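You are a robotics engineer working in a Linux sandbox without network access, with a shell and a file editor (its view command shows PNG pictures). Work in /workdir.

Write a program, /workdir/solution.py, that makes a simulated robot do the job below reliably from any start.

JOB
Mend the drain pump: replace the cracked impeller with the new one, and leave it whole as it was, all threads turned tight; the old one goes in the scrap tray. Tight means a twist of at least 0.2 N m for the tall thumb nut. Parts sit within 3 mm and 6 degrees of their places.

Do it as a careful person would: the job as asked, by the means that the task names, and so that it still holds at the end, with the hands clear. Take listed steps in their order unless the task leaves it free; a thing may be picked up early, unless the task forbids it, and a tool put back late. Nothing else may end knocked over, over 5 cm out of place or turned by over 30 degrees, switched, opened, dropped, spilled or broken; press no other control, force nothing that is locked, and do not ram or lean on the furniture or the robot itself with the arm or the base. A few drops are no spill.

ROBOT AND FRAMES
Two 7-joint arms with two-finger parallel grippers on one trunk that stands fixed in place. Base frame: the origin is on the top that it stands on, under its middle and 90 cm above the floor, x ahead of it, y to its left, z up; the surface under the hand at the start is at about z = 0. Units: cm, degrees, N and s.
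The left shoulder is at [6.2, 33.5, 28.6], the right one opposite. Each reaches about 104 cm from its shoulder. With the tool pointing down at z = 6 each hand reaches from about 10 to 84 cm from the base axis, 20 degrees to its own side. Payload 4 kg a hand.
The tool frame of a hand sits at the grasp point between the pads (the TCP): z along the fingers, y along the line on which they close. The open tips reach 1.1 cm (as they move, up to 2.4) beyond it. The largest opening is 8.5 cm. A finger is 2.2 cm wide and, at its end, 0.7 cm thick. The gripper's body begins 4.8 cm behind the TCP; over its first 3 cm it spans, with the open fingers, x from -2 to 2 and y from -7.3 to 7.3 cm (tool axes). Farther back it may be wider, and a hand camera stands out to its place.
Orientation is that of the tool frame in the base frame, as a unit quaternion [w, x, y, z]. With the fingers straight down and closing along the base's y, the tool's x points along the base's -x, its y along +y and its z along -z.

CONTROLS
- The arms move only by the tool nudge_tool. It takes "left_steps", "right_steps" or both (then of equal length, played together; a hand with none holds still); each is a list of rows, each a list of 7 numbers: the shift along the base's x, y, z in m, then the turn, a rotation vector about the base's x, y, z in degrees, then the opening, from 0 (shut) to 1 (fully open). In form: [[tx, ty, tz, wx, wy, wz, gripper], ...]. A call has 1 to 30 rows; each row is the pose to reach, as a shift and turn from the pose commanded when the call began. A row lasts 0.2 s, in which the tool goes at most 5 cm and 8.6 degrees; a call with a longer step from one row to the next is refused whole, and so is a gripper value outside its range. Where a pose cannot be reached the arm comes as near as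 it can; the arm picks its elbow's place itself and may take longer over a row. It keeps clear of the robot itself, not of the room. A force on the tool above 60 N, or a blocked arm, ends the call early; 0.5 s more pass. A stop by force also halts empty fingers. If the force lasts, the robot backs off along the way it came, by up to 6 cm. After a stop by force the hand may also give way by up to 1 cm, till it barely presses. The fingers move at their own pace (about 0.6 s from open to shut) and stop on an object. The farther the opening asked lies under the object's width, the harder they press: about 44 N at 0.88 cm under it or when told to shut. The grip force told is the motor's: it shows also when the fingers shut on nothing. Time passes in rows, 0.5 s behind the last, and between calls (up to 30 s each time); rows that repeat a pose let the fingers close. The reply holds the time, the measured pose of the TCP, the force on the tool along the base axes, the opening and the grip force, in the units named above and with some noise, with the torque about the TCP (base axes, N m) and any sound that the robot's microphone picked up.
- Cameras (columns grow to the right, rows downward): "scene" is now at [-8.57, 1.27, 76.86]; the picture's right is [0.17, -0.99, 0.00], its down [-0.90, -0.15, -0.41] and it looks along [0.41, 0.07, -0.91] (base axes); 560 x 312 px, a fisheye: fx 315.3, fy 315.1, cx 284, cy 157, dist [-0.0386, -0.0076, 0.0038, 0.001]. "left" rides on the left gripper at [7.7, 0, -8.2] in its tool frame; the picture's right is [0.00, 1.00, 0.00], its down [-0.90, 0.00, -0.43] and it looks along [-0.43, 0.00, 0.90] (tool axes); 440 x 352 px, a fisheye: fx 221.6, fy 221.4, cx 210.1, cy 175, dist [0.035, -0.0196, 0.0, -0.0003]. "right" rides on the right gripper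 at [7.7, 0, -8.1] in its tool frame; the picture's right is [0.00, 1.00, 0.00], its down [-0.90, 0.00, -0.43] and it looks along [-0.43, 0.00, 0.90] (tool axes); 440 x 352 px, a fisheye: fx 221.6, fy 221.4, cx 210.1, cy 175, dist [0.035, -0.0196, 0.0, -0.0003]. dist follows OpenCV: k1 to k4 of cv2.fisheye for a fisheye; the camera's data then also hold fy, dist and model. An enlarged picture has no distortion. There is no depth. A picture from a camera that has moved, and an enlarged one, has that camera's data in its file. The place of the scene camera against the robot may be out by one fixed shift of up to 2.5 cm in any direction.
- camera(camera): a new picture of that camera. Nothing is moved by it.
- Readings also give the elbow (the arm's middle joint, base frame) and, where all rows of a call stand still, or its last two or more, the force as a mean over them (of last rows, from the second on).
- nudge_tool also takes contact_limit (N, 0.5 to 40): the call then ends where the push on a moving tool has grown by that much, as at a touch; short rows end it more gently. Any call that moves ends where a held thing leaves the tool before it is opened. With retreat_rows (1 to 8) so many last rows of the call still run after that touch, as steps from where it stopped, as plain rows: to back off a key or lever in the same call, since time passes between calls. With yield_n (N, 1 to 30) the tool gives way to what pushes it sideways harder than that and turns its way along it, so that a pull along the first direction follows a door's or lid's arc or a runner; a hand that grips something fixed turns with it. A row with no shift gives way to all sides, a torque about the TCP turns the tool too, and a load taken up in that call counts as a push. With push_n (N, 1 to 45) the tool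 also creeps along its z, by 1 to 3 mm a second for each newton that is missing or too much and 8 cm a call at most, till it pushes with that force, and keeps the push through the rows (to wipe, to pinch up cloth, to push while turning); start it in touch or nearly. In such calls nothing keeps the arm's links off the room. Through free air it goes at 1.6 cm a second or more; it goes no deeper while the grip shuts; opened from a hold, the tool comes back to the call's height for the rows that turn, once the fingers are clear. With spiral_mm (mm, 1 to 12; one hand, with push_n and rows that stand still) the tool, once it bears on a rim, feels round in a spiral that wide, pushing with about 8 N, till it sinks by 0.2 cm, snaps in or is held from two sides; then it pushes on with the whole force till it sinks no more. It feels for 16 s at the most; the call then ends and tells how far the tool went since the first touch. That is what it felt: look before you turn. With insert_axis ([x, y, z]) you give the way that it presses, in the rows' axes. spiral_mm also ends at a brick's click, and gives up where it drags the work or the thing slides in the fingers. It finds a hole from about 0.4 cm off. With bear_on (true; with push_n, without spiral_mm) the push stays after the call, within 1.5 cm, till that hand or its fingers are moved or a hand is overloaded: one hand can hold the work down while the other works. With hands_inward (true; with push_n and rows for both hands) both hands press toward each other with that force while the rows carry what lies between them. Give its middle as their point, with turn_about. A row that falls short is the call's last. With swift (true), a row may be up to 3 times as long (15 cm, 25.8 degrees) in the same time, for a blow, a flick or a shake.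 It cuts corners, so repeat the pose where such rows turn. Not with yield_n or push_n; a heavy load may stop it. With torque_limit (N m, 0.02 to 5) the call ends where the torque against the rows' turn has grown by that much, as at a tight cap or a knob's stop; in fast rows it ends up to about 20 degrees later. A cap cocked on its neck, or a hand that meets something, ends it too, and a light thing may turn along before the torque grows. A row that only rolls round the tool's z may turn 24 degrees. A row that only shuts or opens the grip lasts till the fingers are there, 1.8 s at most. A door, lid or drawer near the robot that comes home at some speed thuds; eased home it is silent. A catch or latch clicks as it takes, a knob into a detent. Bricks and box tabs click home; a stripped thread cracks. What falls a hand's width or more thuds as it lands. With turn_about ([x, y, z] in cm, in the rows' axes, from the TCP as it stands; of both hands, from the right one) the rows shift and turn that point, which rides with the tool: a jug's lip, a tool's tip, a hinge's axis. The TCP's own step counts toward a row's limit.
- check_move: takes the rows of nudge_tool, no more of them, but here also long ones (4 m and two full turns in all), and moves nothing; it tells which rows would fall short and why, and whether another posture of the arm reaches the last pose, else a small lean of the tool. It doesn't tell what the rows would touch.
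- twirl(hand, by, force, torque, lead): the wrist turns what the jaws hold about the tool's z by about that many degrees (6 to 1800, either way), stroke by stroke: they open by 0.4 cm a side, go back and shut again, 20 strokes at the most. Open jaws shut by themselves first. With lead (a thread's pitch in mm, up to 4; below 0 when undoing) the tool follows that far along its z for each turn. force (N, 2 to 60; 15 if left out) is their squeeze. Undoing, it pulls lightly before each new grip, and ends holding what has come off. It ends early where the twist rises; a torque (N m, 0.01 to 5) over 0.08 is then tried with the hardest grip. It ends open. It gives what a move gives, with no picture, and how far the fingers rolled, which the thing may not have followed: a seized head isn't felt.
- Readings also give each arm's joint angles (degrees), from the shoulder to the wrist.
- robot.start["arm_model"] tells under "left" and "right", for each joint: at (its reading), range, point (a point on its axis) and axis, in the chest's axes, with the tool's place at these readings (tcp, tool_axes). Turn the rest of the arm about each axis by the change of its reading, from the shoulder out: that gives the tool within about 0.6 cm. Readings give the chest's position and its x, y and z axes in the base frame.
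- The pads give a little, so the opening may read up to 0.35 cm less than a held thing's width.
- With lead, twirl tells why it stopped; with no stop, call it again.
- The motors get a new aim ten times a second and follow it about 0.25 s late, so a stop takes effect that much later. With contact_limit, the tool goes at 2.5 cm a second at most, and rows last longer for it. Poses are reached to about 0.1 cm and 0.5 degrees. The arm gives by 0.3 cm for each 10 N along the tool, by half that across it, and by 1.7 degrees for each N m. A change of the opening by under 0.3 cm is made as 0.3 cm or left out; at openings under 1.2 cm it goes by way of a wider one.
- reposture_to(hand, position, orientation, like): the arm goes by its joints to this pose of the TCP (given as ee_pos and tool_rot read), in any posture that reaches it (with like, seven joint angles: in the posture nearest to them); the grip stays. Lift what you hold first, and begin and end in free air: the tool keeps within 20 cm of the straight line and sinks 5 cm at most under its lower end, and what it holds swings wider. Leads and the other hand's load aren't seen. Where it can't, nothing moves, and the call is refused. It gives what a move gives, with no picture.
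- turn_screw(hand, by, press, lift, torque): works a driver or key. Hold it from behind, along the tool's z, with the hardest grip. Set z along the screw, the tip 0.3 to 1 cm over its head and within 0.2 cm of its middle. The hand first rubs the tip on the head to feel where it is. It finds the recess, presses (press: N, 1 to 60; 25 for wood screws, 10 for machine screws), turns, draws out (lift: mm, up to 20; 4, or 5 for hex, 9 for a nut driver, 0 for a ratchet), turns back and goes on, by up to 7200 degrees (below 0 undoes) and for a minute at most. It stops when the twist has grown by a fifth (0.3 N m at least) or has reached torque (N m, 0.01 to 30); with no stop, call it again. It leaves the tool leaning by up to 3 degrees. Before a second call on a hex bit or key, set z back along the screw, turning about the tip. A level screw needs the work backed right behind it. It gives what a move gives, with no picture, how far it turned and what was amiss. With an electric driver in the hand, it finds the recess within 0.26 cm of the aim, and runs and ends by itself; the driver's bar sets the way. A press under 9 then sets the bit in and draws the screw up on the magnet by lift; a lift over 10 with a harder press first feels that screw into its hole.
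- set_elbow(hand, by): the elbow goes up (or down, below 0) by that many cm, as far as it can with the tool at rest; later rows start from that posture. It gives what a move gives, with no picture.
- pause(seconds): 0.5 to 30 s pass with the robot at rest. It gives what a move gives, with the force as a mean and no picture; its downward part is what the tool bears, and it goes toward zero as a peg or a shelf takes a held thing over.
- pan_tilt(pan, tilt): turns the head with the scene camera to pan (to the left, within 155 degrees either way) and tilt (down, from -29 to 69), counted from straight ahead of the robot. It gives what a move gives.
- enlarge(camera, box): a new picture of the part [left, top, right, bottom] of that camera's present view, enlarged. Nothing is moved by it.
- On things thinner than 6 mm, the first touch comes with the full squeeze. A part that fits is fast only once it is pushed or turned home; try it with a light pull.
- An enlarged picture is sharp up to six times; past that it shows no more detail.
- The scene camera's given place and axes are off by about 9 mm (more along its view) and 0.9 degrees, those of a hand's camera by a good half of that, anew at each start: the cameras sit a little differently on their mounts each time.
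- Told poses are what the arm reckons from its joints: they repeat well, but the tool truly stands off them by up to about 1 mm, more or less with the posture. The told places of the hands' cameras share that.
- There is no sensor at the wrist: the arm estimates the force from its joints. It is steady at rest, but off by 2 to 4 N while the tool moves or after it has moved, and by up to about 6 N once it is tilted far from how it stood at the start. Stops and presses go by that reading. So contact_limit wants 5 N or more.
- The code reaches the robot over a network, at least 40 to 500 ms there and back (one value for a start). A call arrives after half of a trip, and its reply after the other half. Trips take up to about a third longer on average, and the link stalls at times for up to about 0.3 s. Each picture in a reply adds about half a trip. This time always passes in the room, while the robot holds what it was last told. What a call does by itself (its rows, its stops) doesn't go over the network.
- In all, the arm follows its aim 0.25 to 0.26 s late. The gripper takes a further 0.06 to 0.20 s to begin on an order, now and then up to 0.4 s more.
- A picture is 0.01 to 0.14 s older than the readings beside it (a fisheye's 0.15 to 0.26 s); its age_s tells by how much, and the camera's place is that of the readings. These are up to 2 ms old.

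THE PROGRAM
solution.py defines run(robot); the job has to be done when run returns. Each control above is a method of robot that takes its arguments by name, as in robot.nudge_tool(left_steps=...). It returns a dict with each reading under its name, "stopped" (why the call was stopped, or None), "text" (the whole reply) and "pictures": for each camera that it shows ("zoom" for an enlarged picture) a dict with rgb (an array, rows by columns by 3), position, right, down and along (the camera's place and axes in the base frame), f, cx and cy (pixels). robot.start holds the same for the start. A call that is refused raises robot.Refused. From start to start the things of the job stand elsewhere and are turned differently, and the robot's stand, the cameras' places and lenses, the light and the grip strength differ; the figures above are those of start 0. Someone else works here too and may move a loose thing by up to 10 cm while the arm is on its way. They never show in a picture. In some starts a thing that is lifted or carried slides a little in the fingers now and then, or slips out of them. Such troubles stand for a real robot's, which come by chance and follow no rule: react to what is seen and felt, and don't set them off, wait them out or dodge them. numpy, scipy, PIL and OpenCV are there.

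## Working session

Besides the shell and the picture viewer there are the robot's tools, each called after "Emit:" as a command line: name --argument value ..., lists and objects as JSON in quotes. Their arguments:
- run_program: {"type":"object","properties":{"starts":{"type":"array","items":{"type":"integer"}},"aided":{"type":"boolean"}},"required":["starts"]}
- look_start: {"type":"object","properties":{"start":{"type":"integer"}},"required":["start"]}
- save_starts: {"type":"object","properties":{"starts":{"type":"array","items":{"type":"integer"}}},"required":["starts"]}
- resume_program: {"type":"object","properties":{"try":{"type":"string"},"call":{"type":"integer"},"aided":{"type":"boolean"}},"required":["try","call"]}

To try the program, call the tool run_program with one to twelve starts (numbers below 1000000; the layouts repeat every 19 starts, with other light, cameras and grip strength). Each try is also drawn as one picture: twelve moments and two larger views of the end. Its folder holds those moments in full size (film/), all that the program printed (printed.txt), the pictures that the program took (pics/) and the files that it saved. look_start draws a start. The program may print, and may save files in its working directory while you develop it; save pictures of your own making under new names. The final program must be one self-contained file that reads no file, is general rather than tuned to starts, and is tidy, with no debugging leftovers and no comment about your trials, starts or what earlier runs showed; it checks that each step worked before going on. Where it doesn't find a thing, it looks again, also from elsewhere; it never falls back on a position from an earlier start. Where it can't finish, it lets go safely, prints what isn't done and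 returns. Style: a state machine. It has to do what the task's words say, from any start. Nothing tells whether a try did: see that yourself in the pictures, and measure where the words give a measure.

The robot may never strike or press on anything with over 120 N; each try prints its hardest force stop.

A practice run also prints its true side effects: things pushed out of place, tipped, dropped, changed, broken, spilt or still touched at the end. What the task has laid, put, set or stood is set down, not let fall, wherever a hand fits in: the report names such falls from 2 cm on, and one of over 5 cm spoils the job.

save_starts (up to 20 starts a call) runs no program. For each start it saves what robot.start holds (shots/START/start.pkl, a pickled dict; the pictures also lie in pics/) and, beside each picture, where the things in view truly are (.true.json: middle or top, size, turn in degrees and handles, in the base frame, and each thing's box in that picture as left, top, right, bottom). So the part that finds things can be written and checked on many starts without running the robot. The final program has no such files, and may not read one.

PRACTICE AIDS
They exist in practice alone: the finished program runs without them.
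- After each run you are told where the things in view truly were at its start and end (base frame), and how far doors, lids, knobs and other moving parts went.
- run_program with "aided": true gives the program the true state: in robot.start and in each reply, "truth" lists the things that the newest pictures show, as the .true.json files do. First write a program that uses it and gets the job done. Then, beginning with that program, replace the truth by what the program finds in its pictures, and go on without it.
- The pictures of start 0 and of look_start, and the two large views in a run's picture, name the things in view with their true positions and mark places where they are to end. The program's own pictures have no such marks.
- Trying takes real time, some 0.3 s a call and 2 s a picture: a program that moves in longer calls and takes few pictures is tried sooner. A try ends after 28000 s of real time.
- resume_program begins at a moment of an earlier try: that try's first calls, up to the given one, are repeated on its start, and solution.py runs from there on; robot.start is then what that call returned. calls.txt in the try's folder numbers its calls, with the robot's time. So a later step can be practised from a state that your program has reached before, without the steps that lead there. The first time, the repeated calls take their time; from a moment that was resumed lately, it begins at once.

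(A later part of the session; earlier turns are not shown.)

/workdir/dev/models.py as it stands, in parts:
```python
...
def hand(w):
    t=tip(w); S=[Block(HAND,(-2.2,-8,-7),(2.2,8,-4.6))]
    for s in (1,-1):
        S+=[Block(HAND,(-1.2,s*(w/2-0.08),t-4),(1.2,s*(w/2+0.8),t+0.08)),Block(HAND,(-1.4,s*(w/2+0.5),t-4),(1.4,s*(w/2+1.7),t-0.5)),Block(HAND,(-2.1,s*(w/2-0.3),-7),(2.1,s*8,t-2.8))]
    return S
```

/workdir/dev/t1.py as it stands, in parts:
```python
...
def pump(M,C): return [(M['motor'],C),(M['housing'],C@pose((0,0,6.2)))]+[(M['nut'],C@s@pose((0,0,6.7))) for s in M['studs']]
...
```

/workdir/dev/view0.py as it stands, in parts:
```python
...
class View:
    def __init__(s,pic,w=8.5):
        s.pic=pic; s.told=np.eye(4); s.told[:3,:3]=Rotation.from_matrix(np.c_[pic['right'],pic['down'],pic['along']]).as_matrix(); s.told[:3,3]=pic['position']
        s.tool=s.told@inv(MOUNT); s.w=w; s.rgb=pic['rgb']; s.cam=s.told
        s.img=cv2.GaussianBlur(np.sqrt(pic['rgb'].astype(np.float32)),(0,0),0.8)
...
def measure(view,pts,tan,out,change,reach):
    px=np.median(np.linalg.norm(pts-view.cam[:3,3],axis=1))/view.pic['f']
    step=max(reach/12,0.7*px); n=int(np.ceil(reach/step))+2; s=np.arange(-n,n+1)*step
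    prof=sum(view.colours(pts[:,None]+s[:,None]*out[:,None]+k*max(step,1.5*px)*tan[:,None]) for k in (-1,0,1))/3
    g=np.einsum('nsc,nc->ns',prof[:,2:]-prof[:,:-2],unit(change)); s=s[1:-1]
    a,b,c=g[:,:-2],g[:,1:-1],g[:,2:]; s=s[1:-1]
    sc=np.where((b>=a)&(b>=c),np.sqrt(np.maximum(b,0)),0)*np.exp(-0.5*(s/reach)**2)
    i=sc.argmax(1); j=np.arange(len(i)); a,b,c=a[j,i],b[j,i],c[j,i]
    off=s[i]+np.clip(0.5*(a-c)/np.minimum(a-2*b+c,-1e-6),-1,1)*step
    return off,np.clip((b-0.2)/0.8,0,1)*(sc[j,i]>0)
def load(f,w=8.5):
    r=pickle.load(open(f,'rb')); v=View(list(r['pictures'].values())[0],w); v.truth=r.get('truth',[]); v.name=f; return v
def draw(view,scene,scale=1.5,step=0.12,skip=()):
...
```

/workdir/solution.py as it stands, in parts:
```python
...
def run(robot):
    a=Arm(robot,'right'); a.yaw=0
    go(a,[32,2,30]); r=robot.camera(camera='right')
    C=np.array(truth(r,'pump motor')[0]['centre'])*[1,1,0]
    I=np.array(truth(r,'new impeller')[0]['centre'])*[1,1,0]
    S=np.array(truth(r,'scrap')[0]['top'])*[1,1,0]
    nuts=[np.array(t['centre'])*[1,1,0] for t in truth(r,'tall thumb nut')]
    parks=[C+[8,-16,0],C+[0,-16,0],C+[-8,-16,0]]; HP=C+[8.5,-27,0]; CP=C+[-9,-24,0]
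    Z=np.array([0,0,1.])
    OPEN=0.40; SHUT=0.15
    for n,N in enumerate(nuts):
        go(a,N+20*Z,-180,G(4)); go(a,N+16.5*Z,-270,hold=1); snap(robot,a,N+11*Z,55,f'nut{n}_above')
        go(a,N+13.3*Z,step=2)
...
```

View /workdir/v/m1.png

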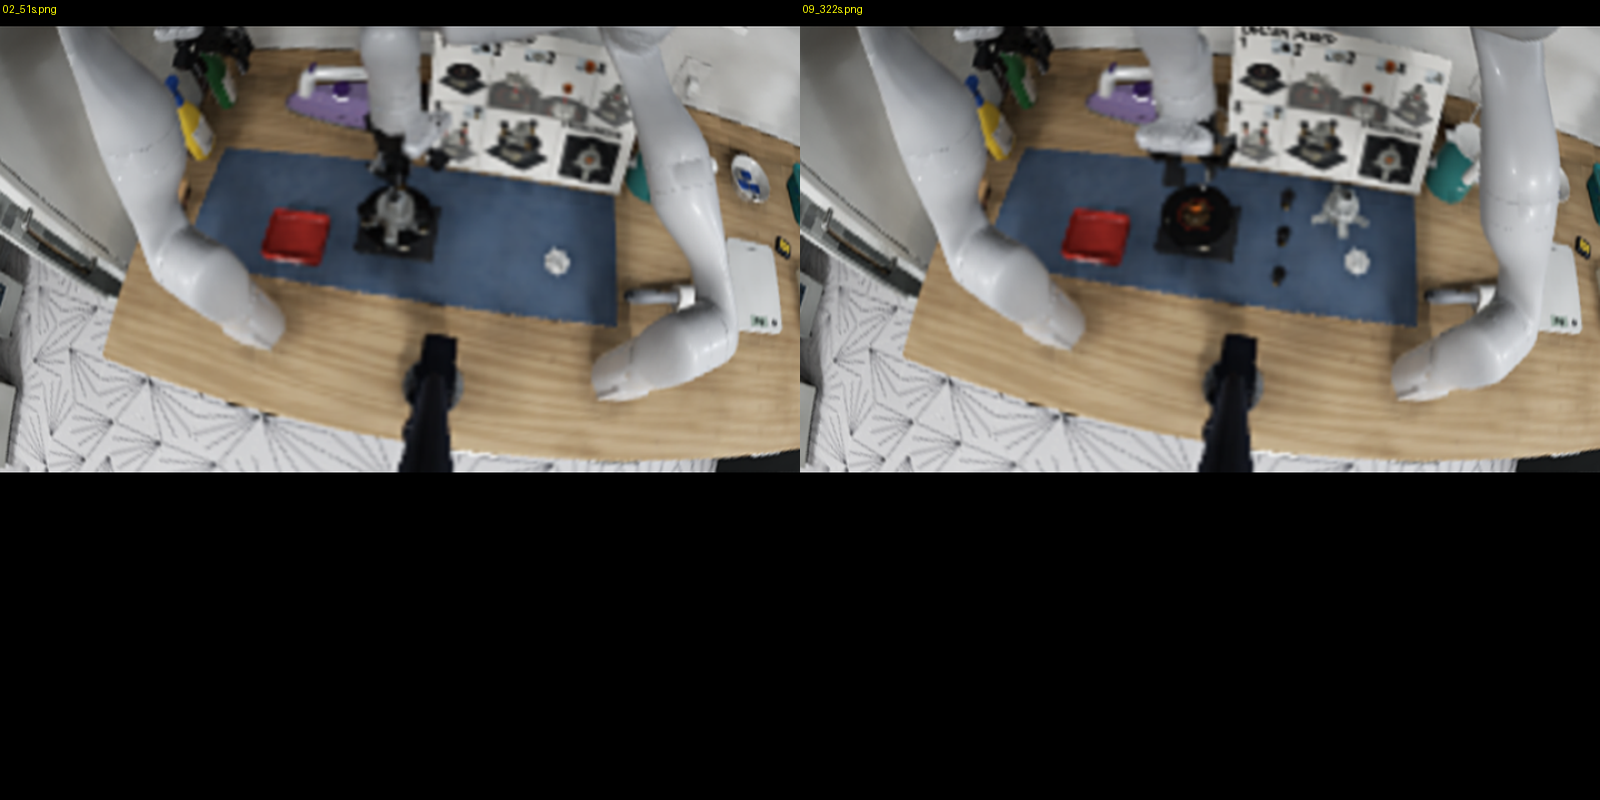

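```bash
mkdir -p /workdir/src; cd /workdir/src; cat > 1_shapes.py <<'EOF'
"""Mend the drain pump with the right arm.

Every part has a small solid model. The model's outline is fitted to the hand camera's pictures,
which tells where a part is: on the board, on the pump or between the fingers. A state machine
(Repair) takes the parts one by one to their goals, and checks each step by sight, feel or sound.

Lengths are in cm and angles in degrees. A pose is a 4 x 4 matrix, in the base frame unless stated.
"""
import itertools
from collections import namedtuple

import cv2
import numpy as np
from numpy.linalg import inv, norm
from scipy import ndimage
from scipy.spatial.transform import Rotation


# ---------------------------------------------------------------------------------------- geometry

def pose(place=(0, 0, 0), turn=(0, 0, 0)):
    matrix = np.eye(4)
    matrix[:3, :3] = cv2.Rodrigues(np.radians(np.array(turn, float)))[0]
    matrix[:3, 3] = place
    return matrix


def spin(angle):
    return pose(turn=(0, 0, angle))


def pitch(angle):
    return pose(turn=(0, angle, 0))


def raised(matrix, height):
    return pose((0, 0, height)) @ matrix


def apply(matrix, points):
    return np.asarray(points, float) @ matrix[:3, :3].T + matrix[:3, 3]


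def turn_of(matrix):
    return Rotation.from_matrix(matrix[:3, :3]).as_rotvec(degrees=True)


def unit(vectors):
    return vectors / (norm(vectors, axis=-1, keepdims=True) + 1e-12)


def angle_between(a, b):
    return np.degrees(np.arctan2(norm(np.cross(a, b)), np.dot(a, b)))


def lattice(*axes):
    return np.stack(np.meshgrid(*axes, indexing="ij"), -1).astype(float)


def span(reach, step):
    count = int(round(reach / step))
    return np.arange(-count, count + 1) * step


UP = np.array([0.0, 0.0, 1.0])
DOWN = pitch(180)


# ------------------------------------------------------------------------------------------ solids

WOOD, BLUE, BLACK, GREY, WHITE, BRASS, ORANGE, RED, BROWN, STEEL, HOLE, VAGUE = range(12)
PALETTE = np.sqrt([(170, 135, 95), (80, 102, 132), (30, 30, 33), (160, 160, 158), (195, 193, 190),
                   (150, 100, 35), (220, 112, 35), (160, 45, 38), (112, 72, 40), (150, 148, 145),
                   (55, 52, 52), (60, 60, 62)])


def stretch(start, end, step):
    """Points along a straight edge, and its direction at each."""
    way = np.subtract(end, start)
    count = int(round(norm(way) / step))
    return start + np.outer((np.arange(count) + 0.5) / max(count, 1), way), np.tile(unit(way), (count, 1))


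class Cone:
    """A cut cone round z, between two (radius, height) pairs."""

    def __init__(self, paint, low, high, at):
        self.paint, self.at = paint, at
        (self.r0, self.z0), (self.r1, self.z1) = low, high
        self.slope = (self.r1 - self.r0) / (self.z1 - self.z0)

    def hit(self, eye, rays):
        dx, dy, dz = rays.T
        ends = (np.array([[self.z0], [self.z1]]) - eye[2]) / dz
        near, far = ends.min(0), ends.max(0)
        r, dr = self.r0 + self.slope * (eye[2] - self.z0), self.slope * dz
        a = dx * dx + dy * dy - dr * dr
        b = eye[0] * dx + eye[1] * dy - r * dr
        c = eye[0] ** 2 + eye[1] ** 2 - r * r
        depth = np.where((a * near + 2 * b) * near + c <= 0, near, (-b - np.sqrt(b * b - a * c)) / a)
        return np.where((depth >= near) & (depth <= far) & (depth > 0), depth, np.inf)

    def edges(self, eye, step):
        for r, z in ((self.r0, self.z0), (self.r1, self.z1)):
            a = np.linspace(0, 2 * np.pi, max(12, int(2 * np.pi * r / step)), endpoint=False)
            yield np.c_[r * np.cos(a), r * np.sin(a), 0 * a + z], np.c_[-np.sin(a), np.cos(a), 0 * a]
        cosine = (self.r0 + self.slope * (eye[2] - self.z0)) / (np.hypot(*eye[:2]) + 1e-9)
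        if abs(cosine) < 1:
            for a in np.arctan2(eye[1], eye[0]) + np.arccos(cosine) * np.array([1, -1]):
                yield stretch([self.r0 * np.cos(a), self.r0 * np.sin(a), self.z0],
                              [self.r1 * np.cos(a), self.r1 * np.sin(a), self.z1], step)


class Block:
    def __init__(self, paint, low, high, at=np.eye(4)):
        self.paint, self.at = paint, at
        self.corners = np.sort(np.array([low, high], float), axis=0)

    def hit(self, eye, rays):
        ends = (self.corners - eye)[:, None] / rays
        near, far = ends.min(0).max(1), ends.max(0).min(1)
        return np.where((near <= far) & (near > 0), near, np.inf)

    def edges(self, eye, step):
        for pick in np.ndindex(2, 2, 2):
            start = self.corners[pick, [0, 1, 2]]
            for axis in np.flatnonzero(np.array(pick) == 0):
                end = start.copy()
                end[axis] = self.corners[1, axis]
                yield stretch(start, end, step)


def lathe(paint, profile, at=np.eye(4)):
    return [Cone(paint, low, high, at) for low, high in zip(profile, profile[1:]) if high[1] > low[1]]


def disc(paint, radius, height, at=np.eye(4)):
    return lathe(paint, [(radius, height - 0.005), (radius, height + 0.005)], at)


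def cast(scene, eye, rays):
    """Depth, in ray lengths, and paint of what each ray from the eye meets first."""
    depth, paint = np.full(len(rays), np.inf), np.full(len(rays), WOOD)
    ways = unit(rays)
    with np.errstate(all="ignore"):
        for thing in scene:
            towards = thing.middle - eye
            near = np.flatnonzero(towards @ towards - (ways @ towards) ** 2 < thing.size ** 2)
            for solid in thing.solids if len(near) else ():
                back = inv(thing.pose @ solid.at)
                reach = solid.hit(apply(back, eye), rays[near] @ back[:3, :3].T)
                first = reach < depth[near]
                depth[near[first]], paint[near[first]] = reach[first], solid.paint
    return depth, paint


# ------------------------------------------------------------------------------------------ things

class Thing:
    """A solid model with its origin under its middle. It stands by itself or rides on a carrier."""

    def __init__(self, name, solids, radius, height, paints=(), repeats=360):
        self.name, self.solids, self.radius, self.height = name, solids, radius, height
        self.paints = paints            # the colours that give it away from afar
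        self.repeats = repeats          # it looks the same after this turn; 0 if it is round
        self.size = np.hypot(radius, height / 2) + 0.1
        self.rests = [np.eye(4)]        # the ways in which it can lie on a level top
        self.carrier, self.offset = None, None

    @property
    def pose(self):
        return self.offset if self.carrier is None else self.carrier.pose @ self.offset

    @pose.setter
    def pose(self, matrix):
        self.offset = matrix if self.carrier is None else inv(self.carrier.pose) @ matrix

    @property
    def middle(self):
        return apply(self.pose, UP * self.height / 2)

    def ride(self, carrier):
        """Stay in place, and from now on move with the carrier (None: with nothing)."""
        place = self.pose
        self.carrier = carrier
        self.pose = place


Grip = namedtuple("Grip", "width gape level past")


class Part(Thing):
    """A thing to be handled.

    grip: its width between the pads, the opening to come at it with, the height on its axis that
    the pads aim at, and how far the finger tips go past that point.
    seat: its pose in the motor's frame. entry: how far above the seat it meets its stud or shaft.
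    """

    def __init__(self, *model, grip, seat, entry):
        super().__init__(*model)
        self.grip, self.seat, self.entry = grip, seat, entry

    def mount(self, motor):
        self.carrier, self.offset = motor, self.seat


STUDS = [spin(angle) @ pose((5.4, 0, 0)) for angle in (0, 115, -115)]
BOARD_TOP = 0.9
TRAY_FLOOR = 0.4


def make_motor():
    solids = [Block(VAGUE, (-6, -7.7, 0), (6, 7.7, 0.6)), Block(VAGUE, (-3.5, -4.5, 0), (3.5, 4.5, 5.8))]
    solids += lathe(BLACK, [(6.6, 5.9), (6.6, 6.15)]) + disc(RED, 3.23, 6.21) + disc(BLACK, 2.95, 6.22)
    solids += lathe(BRASS, [(0.79, 6.2), (0.79, 6.37)]) + lathe(HOLE, [(0.39, 6.37), (0.39, 8.88)])
    solids += lathe(STEEL, [(0.39, 8.88), (0.33, 8.98)])
    for stud in STUDS:
        solids += lathe(STEEL, [(0.3, 6.2), (0.3, 8.08), (0.22, 8.17)], stud)
    return Thing("pump", solids, 9.8, 9.0, [BLACK])


def make_tray():
    solids = [Block(RED, (-4.9, -5.9, 0.1), (4.9, 5.9, TRAY_FLOOR))]
    for side in (1, -1):
        solids += [Block(RED, (4.6 * side, -5.9, 0.1), (5 * side, 5.9, 2.8)),
                   Block(RED, (-4.9, 5.6 * side, 0.1), (4.9, 6 * side, 2.8))]
    return Thing("scrap tray", solids, 7.8, 2.8, [RED], 180)


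def make_nut(number):
    solids = lathe(BRASS, [(0.88, 0), (0.88, 0.47), (0.63, 0.47), (0.63, 3.26)]) + disc(HOLE, 0.38, 0)
    solids += lathe(BLACK, [(1.28, 3.26), (1.28, 4.39), (1.15, 4.6)])
    return Part(f"thumb nut {number + 1}", solids, 1.3, 4.6, [BLACK, BRASS], 0,
                grip=Grip(2.45, 3.5, 3.95, 0.6), seat=raised(STUDS[number], 6.7), entry=1.5)


def make_housing():
    solids = lathe(GREY, [(3.3, 0), (3.3, 3.28), (1.51, 3.28), (1.51, 5.57), (1.58, 5.97), (1.51, 6.6)])
    solids += lathe(GREY, [(1.01, 2.5), (1.01, 6.18)], pose((0, 0, 1.71), (0, -90, 0)))
    solids += disc(HOLE, 1.19, 6.6)
    for stud in STUDS:
        solids += [Block(GREY, (-3, -0.79, 0.09), (-0.5, 0.79, 0.49), stud)]
        solids += lathe(GREY, [(0.96, 0.09), (0.96, 0.5)], stud) + disc(HOLE, 0.37, 0.5, stud)
    return Part("housing", solids, 6.4, 6.6, [GREY], 360,
                grip=Grip(2.99, 4.6, 5.6, 1.05), seat=pose(6.2 * UP), entry=2.0)


def make_cap():
    solids = lathe(ORANGE, [(0.81, 0.08), (0.81, 1.39), (0.66, 1.5)]) + disc(HOLE, 0.4, 0.08)
    return Part("shaft cap", solids, 0.85, 1.5, [ORANGE], 0,
                grip=Grip(1.59, 3.2, 0.85, 0.6), seat=pose(8.2 * UP), entry=0.8)


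def make_impeller(name, paint):
    solids = lathe(paint, [(2.41, 0.12), (2.41, 0.28), (0.8, 0.28), (0.8, 1.8)])
    solids += disc(HOLE, 0.44, 1.8) + disc(HOLE, 0.44, 0.12)
    solids += [Block(paint, (-0.14, -2.34, 0.2), (0.14, 2.34, 1.71), spin(angle)) for angle in (0, 60, 120)]
    return Part(name, solids, 2.45, 1.8, [paint], 60,
                grip=Grip(4.67, 6.2, 1.05, 0.65), seat=pose(6.4 * UP), entry=2.6)


EOF
cat > 2_sight.py <<'EOF'
# ------------------------------------------------------------------------------------------- sight

Edges = namedtuple("Edges", "points along out change")

# How freely a fit may shift and turn a thing along and about the axes of a frame.
STANDING = (0.5, 0.5, 0, 0, 0, 5)
GRIPPED = (0.1, 0.1, 0, 0, 0, 5)
SLIDING = (0.2, 0.1, 1, 0.5, 4, 10)
CAMERA_PLAY = (0.6, 0.6, 0.6, 0.6, 0.6, 0.6)


def camera_pose(picture):
    axes = np.c_[picture["right"], picture["down"], picture["along"]]
    return pose(picture["position"], turn_of(axes))


class View:
    """A picture, and the pose of the camera that took it."""

    def __init__(self, picture, camera):
        self.picture, self.camera = picture, camera
        self.image = cv2.GaussianBlur(np.sqrt(picture["rgb"].astype(np.float32)), (0, 0), 0.8)

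    @property
    def eye(self):
        return self.camera[:3, 3]

    def project(self, points):
        lens, seen = self.picture, apply(inv(self.camera), points)
        if lens.get("model") == "fisheye":
            aside = np.hypot(seen[..., 0], seen[..., 1]) + 1e-9
            angle = np.arctan2(aside, seen[..., 2])
            scale = angle * np.polyval([*lens["dist"][::-1], 1], angle * angle) / aside
        else:
            scale = 1 / np.maximum(seen[..., 2], 1e-3)
        focal, centre = [lens["f"], lens.get("fy", lens["f"])], [lens["cx"], lens["cy"]]
        return seen[..., :2] * scale[..., None] * focal + centre

    def shows(self, points):
        pixels = self.project(points)
        inside = (pixels > 4).all(-1) & (pixels < np.subtract(self.image.shape[1::-1], 5)).all(-1)
        return inside & (unit(points - self.eye) @ self.camera[:3, 2] > 0.5)

    def colours(self, points):
        """Colours at a two-dimensional array of points."""
        pixels = self.project(points).astype(np.float32)
        return cv2.remap(self.image, pixels, None, cv2.INTER_LINEAR, borderMode=cv2.BORDER_REPLICATE)

    def pixel_size(self, point):
        return norm(point - self.eye) / self.picture["f"]


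def outline(view, thing, scene):
    """The visible edges of a thing and its riders, with the change of colour expected across them."""
    step = max(0.08, thing.radius / 30)
    found = []
    for member in [thing] + [other for other in scene if other.carrier is thing]:
        for solid in member.solids:
            frame = member.pose @ solid.at
            for points, along in solid.edges(apply(inv(frame), view.eye), step):
                found.append((apply(frame, points), along @ frame[:3, :3].T, np.full(len(points), solid.paint)))
    points, along, own = map(np.concatenate, zip(*found))
    rays = points - view.eye
    side = unit(np.cross(along, rays))
    depth, paint = cast(scene, view.eye, np.vstack([rays + 0.02 * side, rays - 0.02 * side]))
    behind, paint = (depth.reshape(2, -1) - 1) * norm(rays, axis=1), paint.reshape(2, -1)
    inner = (paint == own) & (abs(behind) < 1.5) & (behind[::-1] > -0.05)
    keep = inner.any(0) & (paint[0] != paint[1]) & (paint != VAGUE).all(0) & view.shows(points)
    out = np.where(inner[0, :, None], -side, side)
    change = unit(PALETTE[np.where(inner[0], paint[1], paint[0])] - PALETTE[own])
    return Edges(points[keep], along[keep], out[keep], change[keep])


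def measure(view, edges, reach):
    """How far outward the picture shows each edge point, and how clearly (0 to 1)."""
    pixel = view.pixel_size(edges.points.mean(0))
    step = max(reach / 12, 0.7 * pixel)
    offsets = span(reach + 3 * step, step)
    across = edges.points[:, None] + offsets[:, None] * edges.out[:, None]
    aside = max(step, 1.5 * pixel) * edges.along[:, None]
    profile = np.mean([view.colours(across + k * aside) for k in (-1, 0, 1)], axis=0)
    slope = np.einsum("nsc,nc->ns", profile[:, 2:] - profile[:, :-2], edges.change)
    before, at, after, offsets = slope[:, :-2], slope[:, 1:-1], slope[:, 2:], offsets[2:-2]
    peaks = np.where((at >= before) & (at >= after), np.maximum(at, 0), 0)
    best = np.arange(len(at)), (peaks * np.exp(-(offsets / reach) ** 2)).argmax(1)
    bend = np.minimum(before[best] - 2 * at[best] + after[best], -1e-6)
    between = np.clip(0.5 * (before[best] - after[best]) / bend, -1, 1)
    return offsets[best[1]] + between * step, np.clip((peaks[best] - 0.2) / 0.6, 0, 1)


def leverage(edges, frame):
    """How far each edge point moves outward per shift along, and turn about, the axes of a frame."""
    axes = frame[:3, :3]
    return np.c_[edges.out @ axes, np.radians(np.cross(edges.points - frame[:3, 3], edges.out)) @ axes]


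def solve(levers, offsets, weights, slack, so_far, reach):
    """The motion that best explains the offsets, ignoring outliers and held back by the slack."""
    stiffness = np.maximum(slack, 1e-4) ** -2.0
    motion = np.zeros(len(slack))
    for _ in range(6):
        trust = weights / (1 + (3 * (offsets - levers @ motion) / reach) ** 2) / 0.06 ** 2
        motion = np.linalg.solve((levers.T * trust) @ levers + np.diag(stiffness),
                                 (levers.T * trust) @ offsets - stiffness * so_far)
    return motion


def fit(view, thing, scene, slack, frame, reach):
    """Move a thing until its outline lies on the picture's edges.

    Returns the share of the outline that the picture bears out, and the outline's number of points.
    """
    finest = max(0.07, 1.5 * view.pixel_size(thing.middle))
    so_far = np.zeros(6)
    for reach in np.geomspace(max(reach, finest), finest, 4):
        edges = outline(view, thing, scene)
        if len(edges.points) < 12:
            return 0.0, 0
        offsets, weights = measure(view, edges, reach)
        levers = leverage(edges, frame)
        motion = solve(levers, offsets, weights, slack, so_far, reach)
        moved = frame @ pose(motion[:3], motion[3:])
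        thing.pose, frame, so_far = moved @ inv(frame) @ thing.pose, moved, so_far + motion
    return np.mean(weights * (abs(offsets - levers @ motion) < 0.75 * finest)), len(offsets)


def sweep(view, thing, scene, shifts, grain):
    """Try the thing's outline at many shifts. Returns the best score, and the pose that has it."""
    edges = outline(view, thing, scene)
    if len(edges.points) < 12:
        return -np.inf, thing.pose
    some = slice(None, None, 1 + len(edges.points) // 160)
    places, across = edges.points[some] + shifts[:, None], grain * edges.out[some]
    contrast = np.einsum("snc,nc->sn", view.colours(places + across) - view.colours(places - across),
                         edges.change[some])
    scores = (np.clip(contrast, -1, 2.5).mean(1) - 0.8) * len(edges.points)
    return scores.max(), pose(shifts[scores.argmax()]) @ thing.pose


def grain_of(thing):
    return 0.12 + 0.035 * thing.radius


def level_shifts(reach, step):
    return lattice(span(reach, step), span(reach, step), 0).reshape(-1, 3)


def unlike(colours, paint):
    """How far colours are from a paint, allowing for shade."""
    light = (colours * paint).sum(-1, keepdims=True) / (paint * paint).sum(-1, keepdims=True)
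    return norm(colours - np.clip(light, 0.72, 1.15) * paint, axis=-1)


class Eye:
    """The camera of a hand."""

    def __init__(self, robot, arm):
        self.robot, self.arm = robot, arm
        self.lens = robot.start["pictures"][arm.side]
        self.mount = inv(arm.pose) @ camera_pose(self.lens)
        self.error = np.eye(4)          # the camera's true pose in the frame of its told one

    def view(self, reply):
        picture = next(iter(reply["pictures"].values()))
        self.arm.pose = camera_pose(picture) @ inv(self.mount)
        return View(picture, camera_pose(picture) @ self.error)

    def whole(self):
        return self.view(self.robot.camera(camera=self.arm.side))

    def zoom(self, point, radius):
        wide = View(self.lens, self.arm.pose @ self.mount @ self.error)
        frame = np.array(wide.image.shape[1::-1])
        half = int(np.clip(radius / wide.pixel_size(point), frame[0] / 12, 140))
        middle = np.clip(wide.project(point), half, frame - half)
        box = [int(corner) for corner in (*(middle - half), *(middle + half))]
        return self.view(self.robot.enlarge(camera=self.arm.side, box=box))

    def calibrate(self, views, thing, scene):
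        """Find the camera's error from views of one thing, taken with the wrist rolled to all sides."""
        slack, so_far = np.r_[STANDING, CAMERA_PLAY], np.zeros(12)
        for reach in (0.6, 0.4, 0.25, 0.15, 0.08, 0.08):
            found = []
            for view in views:
                self.arm.pose = camera_pose(view.picture) @ inv(self.mount)
                view.camera = camera_pose(view.picture) @ self.error
                edges = outline(view, thing, scene)
                levers = np.c_[leverage(edges, thing.pose), -leverage(edges, view.camera)]
                found.append((levers, *measure(view, edges, reach)))
            levers, offsets, weights = map(np.concatenate, zip(*found))
            motion = solve(levers, offsets, weights, slack, so_far, reach)
            thing.pose = thing.pose @ pose(motion[:3], motion[3:6])
            self.error, so_far = self.error @ pose(motion[6:9], motion[9:]), so_far + motion
        return np.mean(weights * (abs(offsets - levers @ motion) < 0.08))


EOF
cat > 3_arm.py <<'EOF'
# --------------------------------------------------------------------------------------------- arm

SHOULDER = np.array([6.2, -33.5, 28.6])
WRIST = np.array([0.0, 0.0, -31.0])     # in the tool's frame
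REACH = (26.0, 71.5)                    # from the shoulder to the wrist
ROLL = 165.0                            # how far the wrist may roll either way
ROLL_STEP = 23.6
FULL_OPENING = 8.5


class Slipped(Exception):
    """The part in the hand is gone."""


class Stuck(Exception):
    """The job can't go on."""


def tip(opening):
    """How far the finger tips reach beyond the TCP."""
    return np.sqrt(32.66 - (opening / 2 - 0.6) ** 2) - 3.3


def hand_blocks(opening):
    """The hand as blocks in the tool's frame, from the fingers back to the wrist."""
    end, pad = tip(opening), opening / 2
    blocks = [((-2, -7.3, -7.8), (2, 7.3, -4.8))]
    for side in (1, -1):
        blocks += [((-1.1, side * pad, end - 4), (1.1, side * (pad + 0.7), end)),
                   ((-1.3, side * (pad + 0.6), end - 4), (1.3, side * (pad + 1.5), end - 0.6)),
                   ((-2, side * pad, -4.8), (2, side * (pad + 3.5), end - 3.7))]
    return blocks


def hull(opening):
    """Points all over the hand, its camera and the wrist, in the tool's frame."""
    blocks = hand_blocks(opening) + [((2, -2.5, -11), (9.7, 2.5, -6.3)), ((-4.7, -5, -35), (4.7, 5, -10))]
    points = []
    for corners in np.sort(blocks, axis=1):
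        step = 0.6 if corners[1, 2] > -1 else 2.5
        axes = [np.linspace(low, high, int(np.ceil((high - low) / step)) + 1) for low, high in corners.T]
        points.append(lattice(*axes).reshape(-1, 3))
    return np.vstack(points)


def reachable(tool, spare=0.0):
    return REACH[0] + spare <= norm(apply(tool, WRIST) - SHOULDER) <= REACH[1] - spare


def tool_pose(place, yaw, lean=(0, 0, 0)):
    return pose(place, lean) @ spin(yaw) @ DOWN


def attitude(tool):
    """The wrist's roll, the yaw that it leads to (not wrapped), and the lean from straight down."""
    lean = unit(np.cross(-UP, tool[:3, 2])) * angle_between(-UP, tool[:3, 2])
    ahead, arm = -(pose(turn=-lean) @ tool)[:2, 0], apply(tool, WRIST) - SHOULDER
    yaw, bearing = np.degrees(np.arctan2([ahead[1], arm[1]], [ahead[0], arm[0]]))
    roll = (yaw - bearing) % 360 - 180
    return roll, roll + bearing - 180, lean


def rolled(tool, roll):
    """The same pose of an upright tool, with the wrist at another roll."""
    return tool @ spin(attitude(tool)[0] - roll)


class Arm(Thing):
    """One arm. As a thing, it is the hand that hides part of each picture and carries a part."""

    def __init__(self, robot, side):
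        super().__init__("hand", [], 13, 0)
        self.robot, self.side, self.load = robot, side, None
        self.read(robot.start)
        self.opening = self.width

    def read(self, reply):
        w, x, y, z = self.reading("tool_rot", reply)
        self.reply = reply
        self.pose = pose(self.reading("ee_pos"), Rotation.from_quat([x, y, z, w]).as_rotvec(degrees=True))
        self.width = float(self.reading("gripper_width"))
        self.solids = [Block(VAGUE, *(np.sort(block, axis=0) + [[-0.1], [0.1]]))
                       for block in hand_blocks(self.width)]
        if self.load and self.width < self.load.grip.width - 0.6:
            raise Slipped

    def reading(self, name, reply=None):
        return np.array((reply or self.reply)[f"{self.side}_{name}"], float)

    @property
    def level(self):
        return self.pose[2, 3]

    @property
    def roll(self):
        return attitude(self.pose)[0]

    def nudge(self, rows, opening=None, **stops):
        """Play rows of (shift, turn) from the commanded pose. Returns why it stopped early, if it did."""
        self.opening = self.opening if opening is None else opening
        jaws = float(np.clip(self.opening / FULL_OPENING, 0, 1))
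        steps = [[*map(float, np.divide(shift, 100)), *map(float, turn), jaws] for shift, turn in rows]
        self.read(self.robot.nudge_tool(**{f"{self.side}_steps": steps}, **stops))
        return self.reply["stopped"]

    def jaws(self, opening):
        self.nudge([(0 * UP, 0 * UP)], opening)

    def lift(self, height):
        """A small step up or down from the commanded pose, also under load."""
        self.nudge([(height * UP, 0 * UP)] * 3)

    def twist(self, angle, rise, opening, **stops):
        """Set the jaws, then roll about the upright while following a thread."""
        shares = np.linspace(0, 1, int(np.ceil(abs(angle) / ROLL_STEP)) + 1)
        return self.nudge([(share * rise * UP, share * angle * UP) for share in shares], opening, **stops)

    def move(self, *goals, opening=None, pace=4.0, **stops):
        """Go through the goals in straight lines, by at most pace cm a row. True if it got there."""
        path = [self.pose]
        for goal in goals:
            start, (_, yaw0, lean0), (_, yaw1, lean1) = path[-1][:3, 3], attitude(path[-1]), attitude(goal)
            rows = max(norm(goal[:3, 3] - start) / pace, (abs(yaw1 - yaw0) + norm(lean1 - lean0)) / 8)
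            for share in np.linspace(0, 1, int(rows) + 2)[1:]:
                path.append(tool_pose(start + share * (goal[:3, 3] - start), yaw0 + share * (yaw1 - yaw0),
                                      lean0 + share * (lean1 - lean0)))
            path.append(goal)
        for first in range(0, len(path) - 1, 21):
            origin = path[first]
            rows = [(tool[:3, 3] - origin[:3, 3], turn_of(tool @ inv(origin))) for tool in path[first + 1:first + 22]]
            if self.nudge(rows, opening, **stops):
                self.jaws(self.opening)
                return False
            if norm(self.pose[:3, 3] - origin[:3, 3] - rows[-1][0]) > 0.6:
                return False
        return True

    def feel(self, goal, pace=0.5, force=6):
        """Go to the goal until something is in the way, and make sure that a touch is a real one."""
        for attempt in range(4):
            before = self.pose[:3, 3]
            if self.move(goal, pace=pace, contact_limit=force):
                return True
            if attempt and norm(self.pose[:3, 3] - before) < 0.15:
                break
            pace = min(pace, 0.2)
        return False


EOF
```

```text
(no output)
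```

```bash
cd /workdir/src; cat > 4_bench.py <<'EOF'
# ------------------------------------------------------------------------------------------- bench

CELL = 0.3
GRID = lattice(np.arange(-6, 66, CELL), np.arange(-60, 66, CELL), 0)[:, :, 0]


def grasp(part, turn, tilt):
    """A tool pose in the part's frame, with the finger tips clear of what the part stands on."""
    grip, angle = part.grip, np.radians(tilt)
    level = max(grip.level, 0.25 + grip.past * np.cos(angle) + 1.1 * abs(np.sin(angle)))
    return pose(level * UP) @ spin(turn) @ DOWN @ pitch(tilt) @ pose((grip.past - tip(grip.width)) * UP)


class Terrain:
    """Height maps of what the hand has to keep clear of."""

    def __init__(self, bench, without):
        eye = np.array([30.0, 0.0, 5000.0])
        scene = [thing for thing in bench.scene() if thing not in (without, bench.arm)]
        depth = cast(scene, eye, GRID.reshape(-1, 3) - eye)[0].reshape(GRID.shape[:2])
        self.heights = np.maximum(eye[2] * (1 - depth), 0)
        self.inset = (bench.board.solids[0].corners[1] - abs(apply(inv(bench.board.pose), GRID)))[..., :2].min(-1)
        self.tight = ndimage.maximum_filter(self.heights, 3)
        self.roomy = ndimage.maximum_filter(self.heights, 9)
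        self.unknown = np.clip(-1.3 * (self.inset + 1.5), 0, 28)    # whatever stands round the board

    def strain(self, tool, points):
        """How awkward a tool pose is, for a hand made of these points; infinite where it won't do."""
        roll, _, lean = attitude(tool)
        if abs(roll) > ROLL or not (reachable(tool) and reachable(raised(tool, 10))):
            return np.inf
        points = apply(tool, points)
        cells = np.round((points[:, :2] - GRID[0, 0, :2]) / CELL).astype(int)
        cells = tuple(np.clip(cells, 0, np.subtract(self.heights.shape, 1)).T)
        if (points[:, 2] < self.tight[cells] + 0.05).any():
            return np.inf
        risk = (points[:, 2] < self.roomy[cells]).any() + 4 * (points[:, 2] < self.unknown[cells]).any()
        return risk + norm(lean) / 10 + (roll / 150) ** 6 + abs(roll - 100) / 200

    def easiest(self, tools, points):
        """The least strain among tool poses, and the pose that has it."""
        return min(((self.strain(tool, points), tool) for tool in tools),
                   key=lambda option: option[0], default=(np.inf, None))


class Bench:
    """What is known of the things in front of the robot."""

    def __init__(self, arm):
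        self.arm = arm
        self.board = Thing("board", [], 60, 0)
        self.motor, self.tray = make_motor(), make_tray()
        self.nuts = [make_nut(number) for number in range(len(STUDS))]
        self.housing, self.cap = make_housing(), make_cap()
        self.old, self.new = make_impeller("cracked impeller", BROWN), make_impeller("new impeller", WHITE)
        self.things = [self.board, self.motor, self.tray, *self.nuts, self.housing, self.cap, self.old, self.new]
        for part in (*self.nuts, self.housing, self.cap, self.old):
            part.mount(self.motor)
        self.cluttered = np.zeros(GRID.shape[:2], bool)

    def scene(self):
        return [self.arm] + [thing for thing in self.things
                             if thing.offset is not None and (thing.carrier or thing).offset is not None]

    def top(self):
        """The height that everything on the board stays under."""
        return max([thing.pose[2, 3] + thing.height for thing in self.scene()
                    if self.arm not in (thing, thing.carrier)] + [BOARD_TOP + self.motor.height])

    def find_board(self, view):
        points = GRID + BOARD_TOP * UP
        red, green, blue = np.moveaxis(ndimage.gaussian_filter(view.colours(points), (2, 2, 0)), -1, 0)
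        bluish = view.shows(points) & (green > 1.01 * red) & (blue > green) & (blue > 6)
        patches, count = ndimage.label(ndimage.binary_opening(bluish, iterations=5))
        areas = np.bincount(patches.ravel())[1:]
        if not count or areas.max() * CELL ** 2 < 400:
            return False
        corners = points[np.isin(patches, 1 + np.flatnonzero(areas > 0.2 * areas.max()))]
        (x, y), (width, length), angle = cv2.minAreaRect(corners[:, :2].astype(np.float32))
        self.board.solids = [Block(BLUE, (-width / 2, -length / 2, 0), (width / 2, length / 2, BOARD_TOP))]
        self.board.pose = pose((x, y, 0), angle * UP)
        return min(width, length) < 36

    def scan(self, view, height):
        """Compare a picture with the known things, over a level grid of points.

        Returns the points, their colours as under plain light, how unexpected those are, and which
        of the points the picture tells about.
        """
        points = GRID + height * UP
        colours = view.colours(points)
        paint = cast(self.scene(), view.eye, points.reshape(-1, 3) - view.eye)[1].reshape(GRID.shape[:2])
        told = view.shows(points) & (ndimage.maximum_filter(paint, 5) == ndimage.minimum_filter(paint, 5))
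        told &= (paint != VAGUE) & (norm(points - view.eye, axis=-1) < 2.2 * view.eye[2])
        if (told & (paint == BLUE)).any():
            colours = colours * PALETTE[BLUE] / np.median(colours[told & (paint == BLUE)], axis=0)
        oddness = np.zeros(paint.shape)
        for kind in np.unique(paint[told]):
            here = told & (paint == kind)
            oddness[here] = unlike(colours[here], np.median(colours[here], axis=0))
        return points, colours, oddness, told

    def note_clutter(self, view):
        _, _, oddness, told = self.scan(view, BOARD_TOP + 0.5)
        self.cluttered[told] = ndimage.binary_opening(oddness > 1.8, iterations=1)[told]

    def likely_spots(self, view, thing, near):
        """Points where the picture shows the thing's colours and nothing known explains them."""
        points, colours, oddness, _ = self.scan(view, BOARD_TOP + thing.height / 2)
        likeness = np.clip(oddness - np.min([unlike(colours, PALETTE[paint]) for paint in thing.paints], 0), 0, 2.5)
        likeness = ndimage.gaussian_filter(likeness, 0.5 * thing.radius / CELL)
        peaks = (likeness == ndimage.maximum_filter(likeness, int(2 * (thing.radius + 1) / CELL))) & (likeness > 0.2)
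        spots = points[peaks]
        beside = np.maximum(abs(apply(inv(self.board.pose), spots)) - self.board.solids[0].corners[1], 0)
        worth = likeness[peaks] / (1 + (norm(beside[:, :2], axis=1) / 2.5) ** 2)
        if near is not None:
            worth /= 1 + (norm((spots - near)[:, :2], axis=1) / 25) ** 2
        return [spots[index] for index in np.argsort(-worth) if worth[index] > 0.03]

    def free_spots(self, part, terrain):
        """A few places on the board to park a part: roomy, within easy reach and near the pump."""
        taken = (terrain.heights > BOARD_TOP + 0.2) | (self.cluttered & (terrain.inset > 1))
        room = np.minimum(ndimage.distance_transform_edt(~taken) * CELL, terrain.inset + 1.5) - part.radius
        wrist = GRID + (BOARD_TOP + grasp(part, 0, 0)[2, 3]) * UP - WRIST - SHOULDER
        within = (norm(wrist, axis=-1) > REACH[0] + 2) & (norm(wrist + 10 * UP, axis=-1) < REACH[1] - 2)
        worth = np.minimum(room, 4.5) - 0.04 * norm(GRID - self.motor.pose[:3, 3], axis=-1)
        worth[~within | (room < 0.5) | (terrain.inset < part.radius + 0.5)] = -np.inf
        spots = []
        while len(spots) < 6 and worth.max() > -np.inf:
            spots.append(GRID.reshape(-1, 3)[worth.argmax()] + BOARD_TOP * UP)
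            worth[norm((GRID - spots[-1])[..., :2], axis=-1) < 5] = -np.inf
        return spots

    def in_tray(self, part):
        x, y, z = apply(inv(self.tray.pose), part.middle)
        return abs(x) < 4.6 and abs(y) < 5.6 and z < 3.2


EOF
cat > 5_job.py <<'EOF'
# --------------------------------------------------------------------------------------------- job

PARK, SCRAP, SEAT = "set aside", "put in the scrap tray", "fitted"
LOOKOUTS = [tool_pose((x, y, 30), -10) for x, y in
            ((32, 2), (31, 18), (32, -16), (41, 6), (24, 10), (41, -14), (25, 23), (30, -30), (22, -6))]
THREAD_PITCH = 0.1
THREAD_LENGTH = 0.6
STROKE = 2 * ROLL
STROKE_LEAD = THREAD_PITCH * STROKE / 360
TIGHT = 0.3                             # N m
SURE = 0.55                             # share of an outline that has to be seen
TRIES = 14                              # goes at one task


class Repair:
    """The state machine. Each state is a method that returns the next one, or None at the end."""

    def __init__(self, robot):
        self.robot = robot
        self.arm = Arm(robot, "right")
        self.eye = Eye(robot, self.arm)
        self.bench = bench = Bench(self.arm)
        self.tasks = [(part, PARK) for part in (*bench.nuts, bench.housing, bench.cap)] + [(bench.old, SCRAP)]
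        self.tasks += [(part, SEAT) for part in (bench.new, bench.cap, bench.housing, *reversed(bench.nuts))]
        self.tries = 0                  # goes at the present task
        self.misses = 0                 # failed insertions in the present hold
        self.goal = None                # where the part goes now: PARK may come before the task's own goal
        self.hold = None                # the planned tool pose in the part's frame
        self.missing = None             # the thing to search for

    def run(self):
        state = self.survey
        while state:
            try:
                state = state()
            except Slipped:
                state = self.recover
            except (Stuck, self.robot.Refused) as trouble:
                print(f"Stopping: {trouble}")
                state = None if state == self.give_up else self.give_up
        for part, goal in self.tasks:
            print(f"Not done: the {part.name} is not {goal}.")

    @property
    def part(self):
        return self.tasks[0][0]

    def count_try(self):
        self.tries += 1
        if self.tries > TRIES:
            raise Stuck(f"too many tries with the {self.part.name}")

    # ---- moving

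    def over(self, tool):
        """The tool pose, lifted so that the hand and its load pass over everything on the board."""
        points, load = hull(0.0), self.arm.load
        lowest = apply(tool, points)[:, 2].min()
        if load:
            rim = lattice([-load.radius, load.radius], [-load.radius, load.radius], [0, load.height])
            lowest = min(lowest, apply(tool @ load.offset, rim)[..., 2].min())
        return raised(tool, max(0, self.bench.top() + 1.2 - lowest))

    def travel(self, tool, opening=None):
        """Rise, then go to above a tool pose."""
        start, end = self.over(self.arm.pose), self.over(tool)
        pace = 2.0 if self.arm.load else 4.0
        if start[2, 3] > self.arm.level + 0.3:
            self.arm.move(start, pace=pace)
        for _ in range(2):
            if self.arm.move(end, opening=opening, pace=pace):
                return True
        return False

    def descend(self, tool):
        """Line up over a tool pose, then go down to it unless something is in the way."""
        if norm((tool - self.arm.pose)[:2, 3]) > 0.15 or norm(turn_of(tool @ inv(self.arm.pose))) > 1:
            self.arm.move(raised(tool, self.arm.level - tool[2, 3]), pace=2.0)
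        return self.arm.feel(tool)

    def let_go(self):
        part, self.arm.load = self.arm.load, None
        part.ride(None)
        self.arm.jaws(part.grip.gape)

    # ---- looking

    def see(self, thing, reach=1.0, around=None):
        """Look where a thing should be, and correct its pose. False if it isn't there."""
        before, grain = thing.pose, grain_of(thing)
        view = self.eye.zoom(*(around or (thing.middle, thing.size + reach)))
        scene = self.bench.scene()
        if reach > 2 * grain:
            thing.pose = sweep(view, thing, scene, level_shifts(reach, grain), grain)[1]
        if fit(view, thing, scene, STANDING, pose(thing.middle), 2 * grain)[0] > SURE:
            return True
        thing.pose = before
        return False

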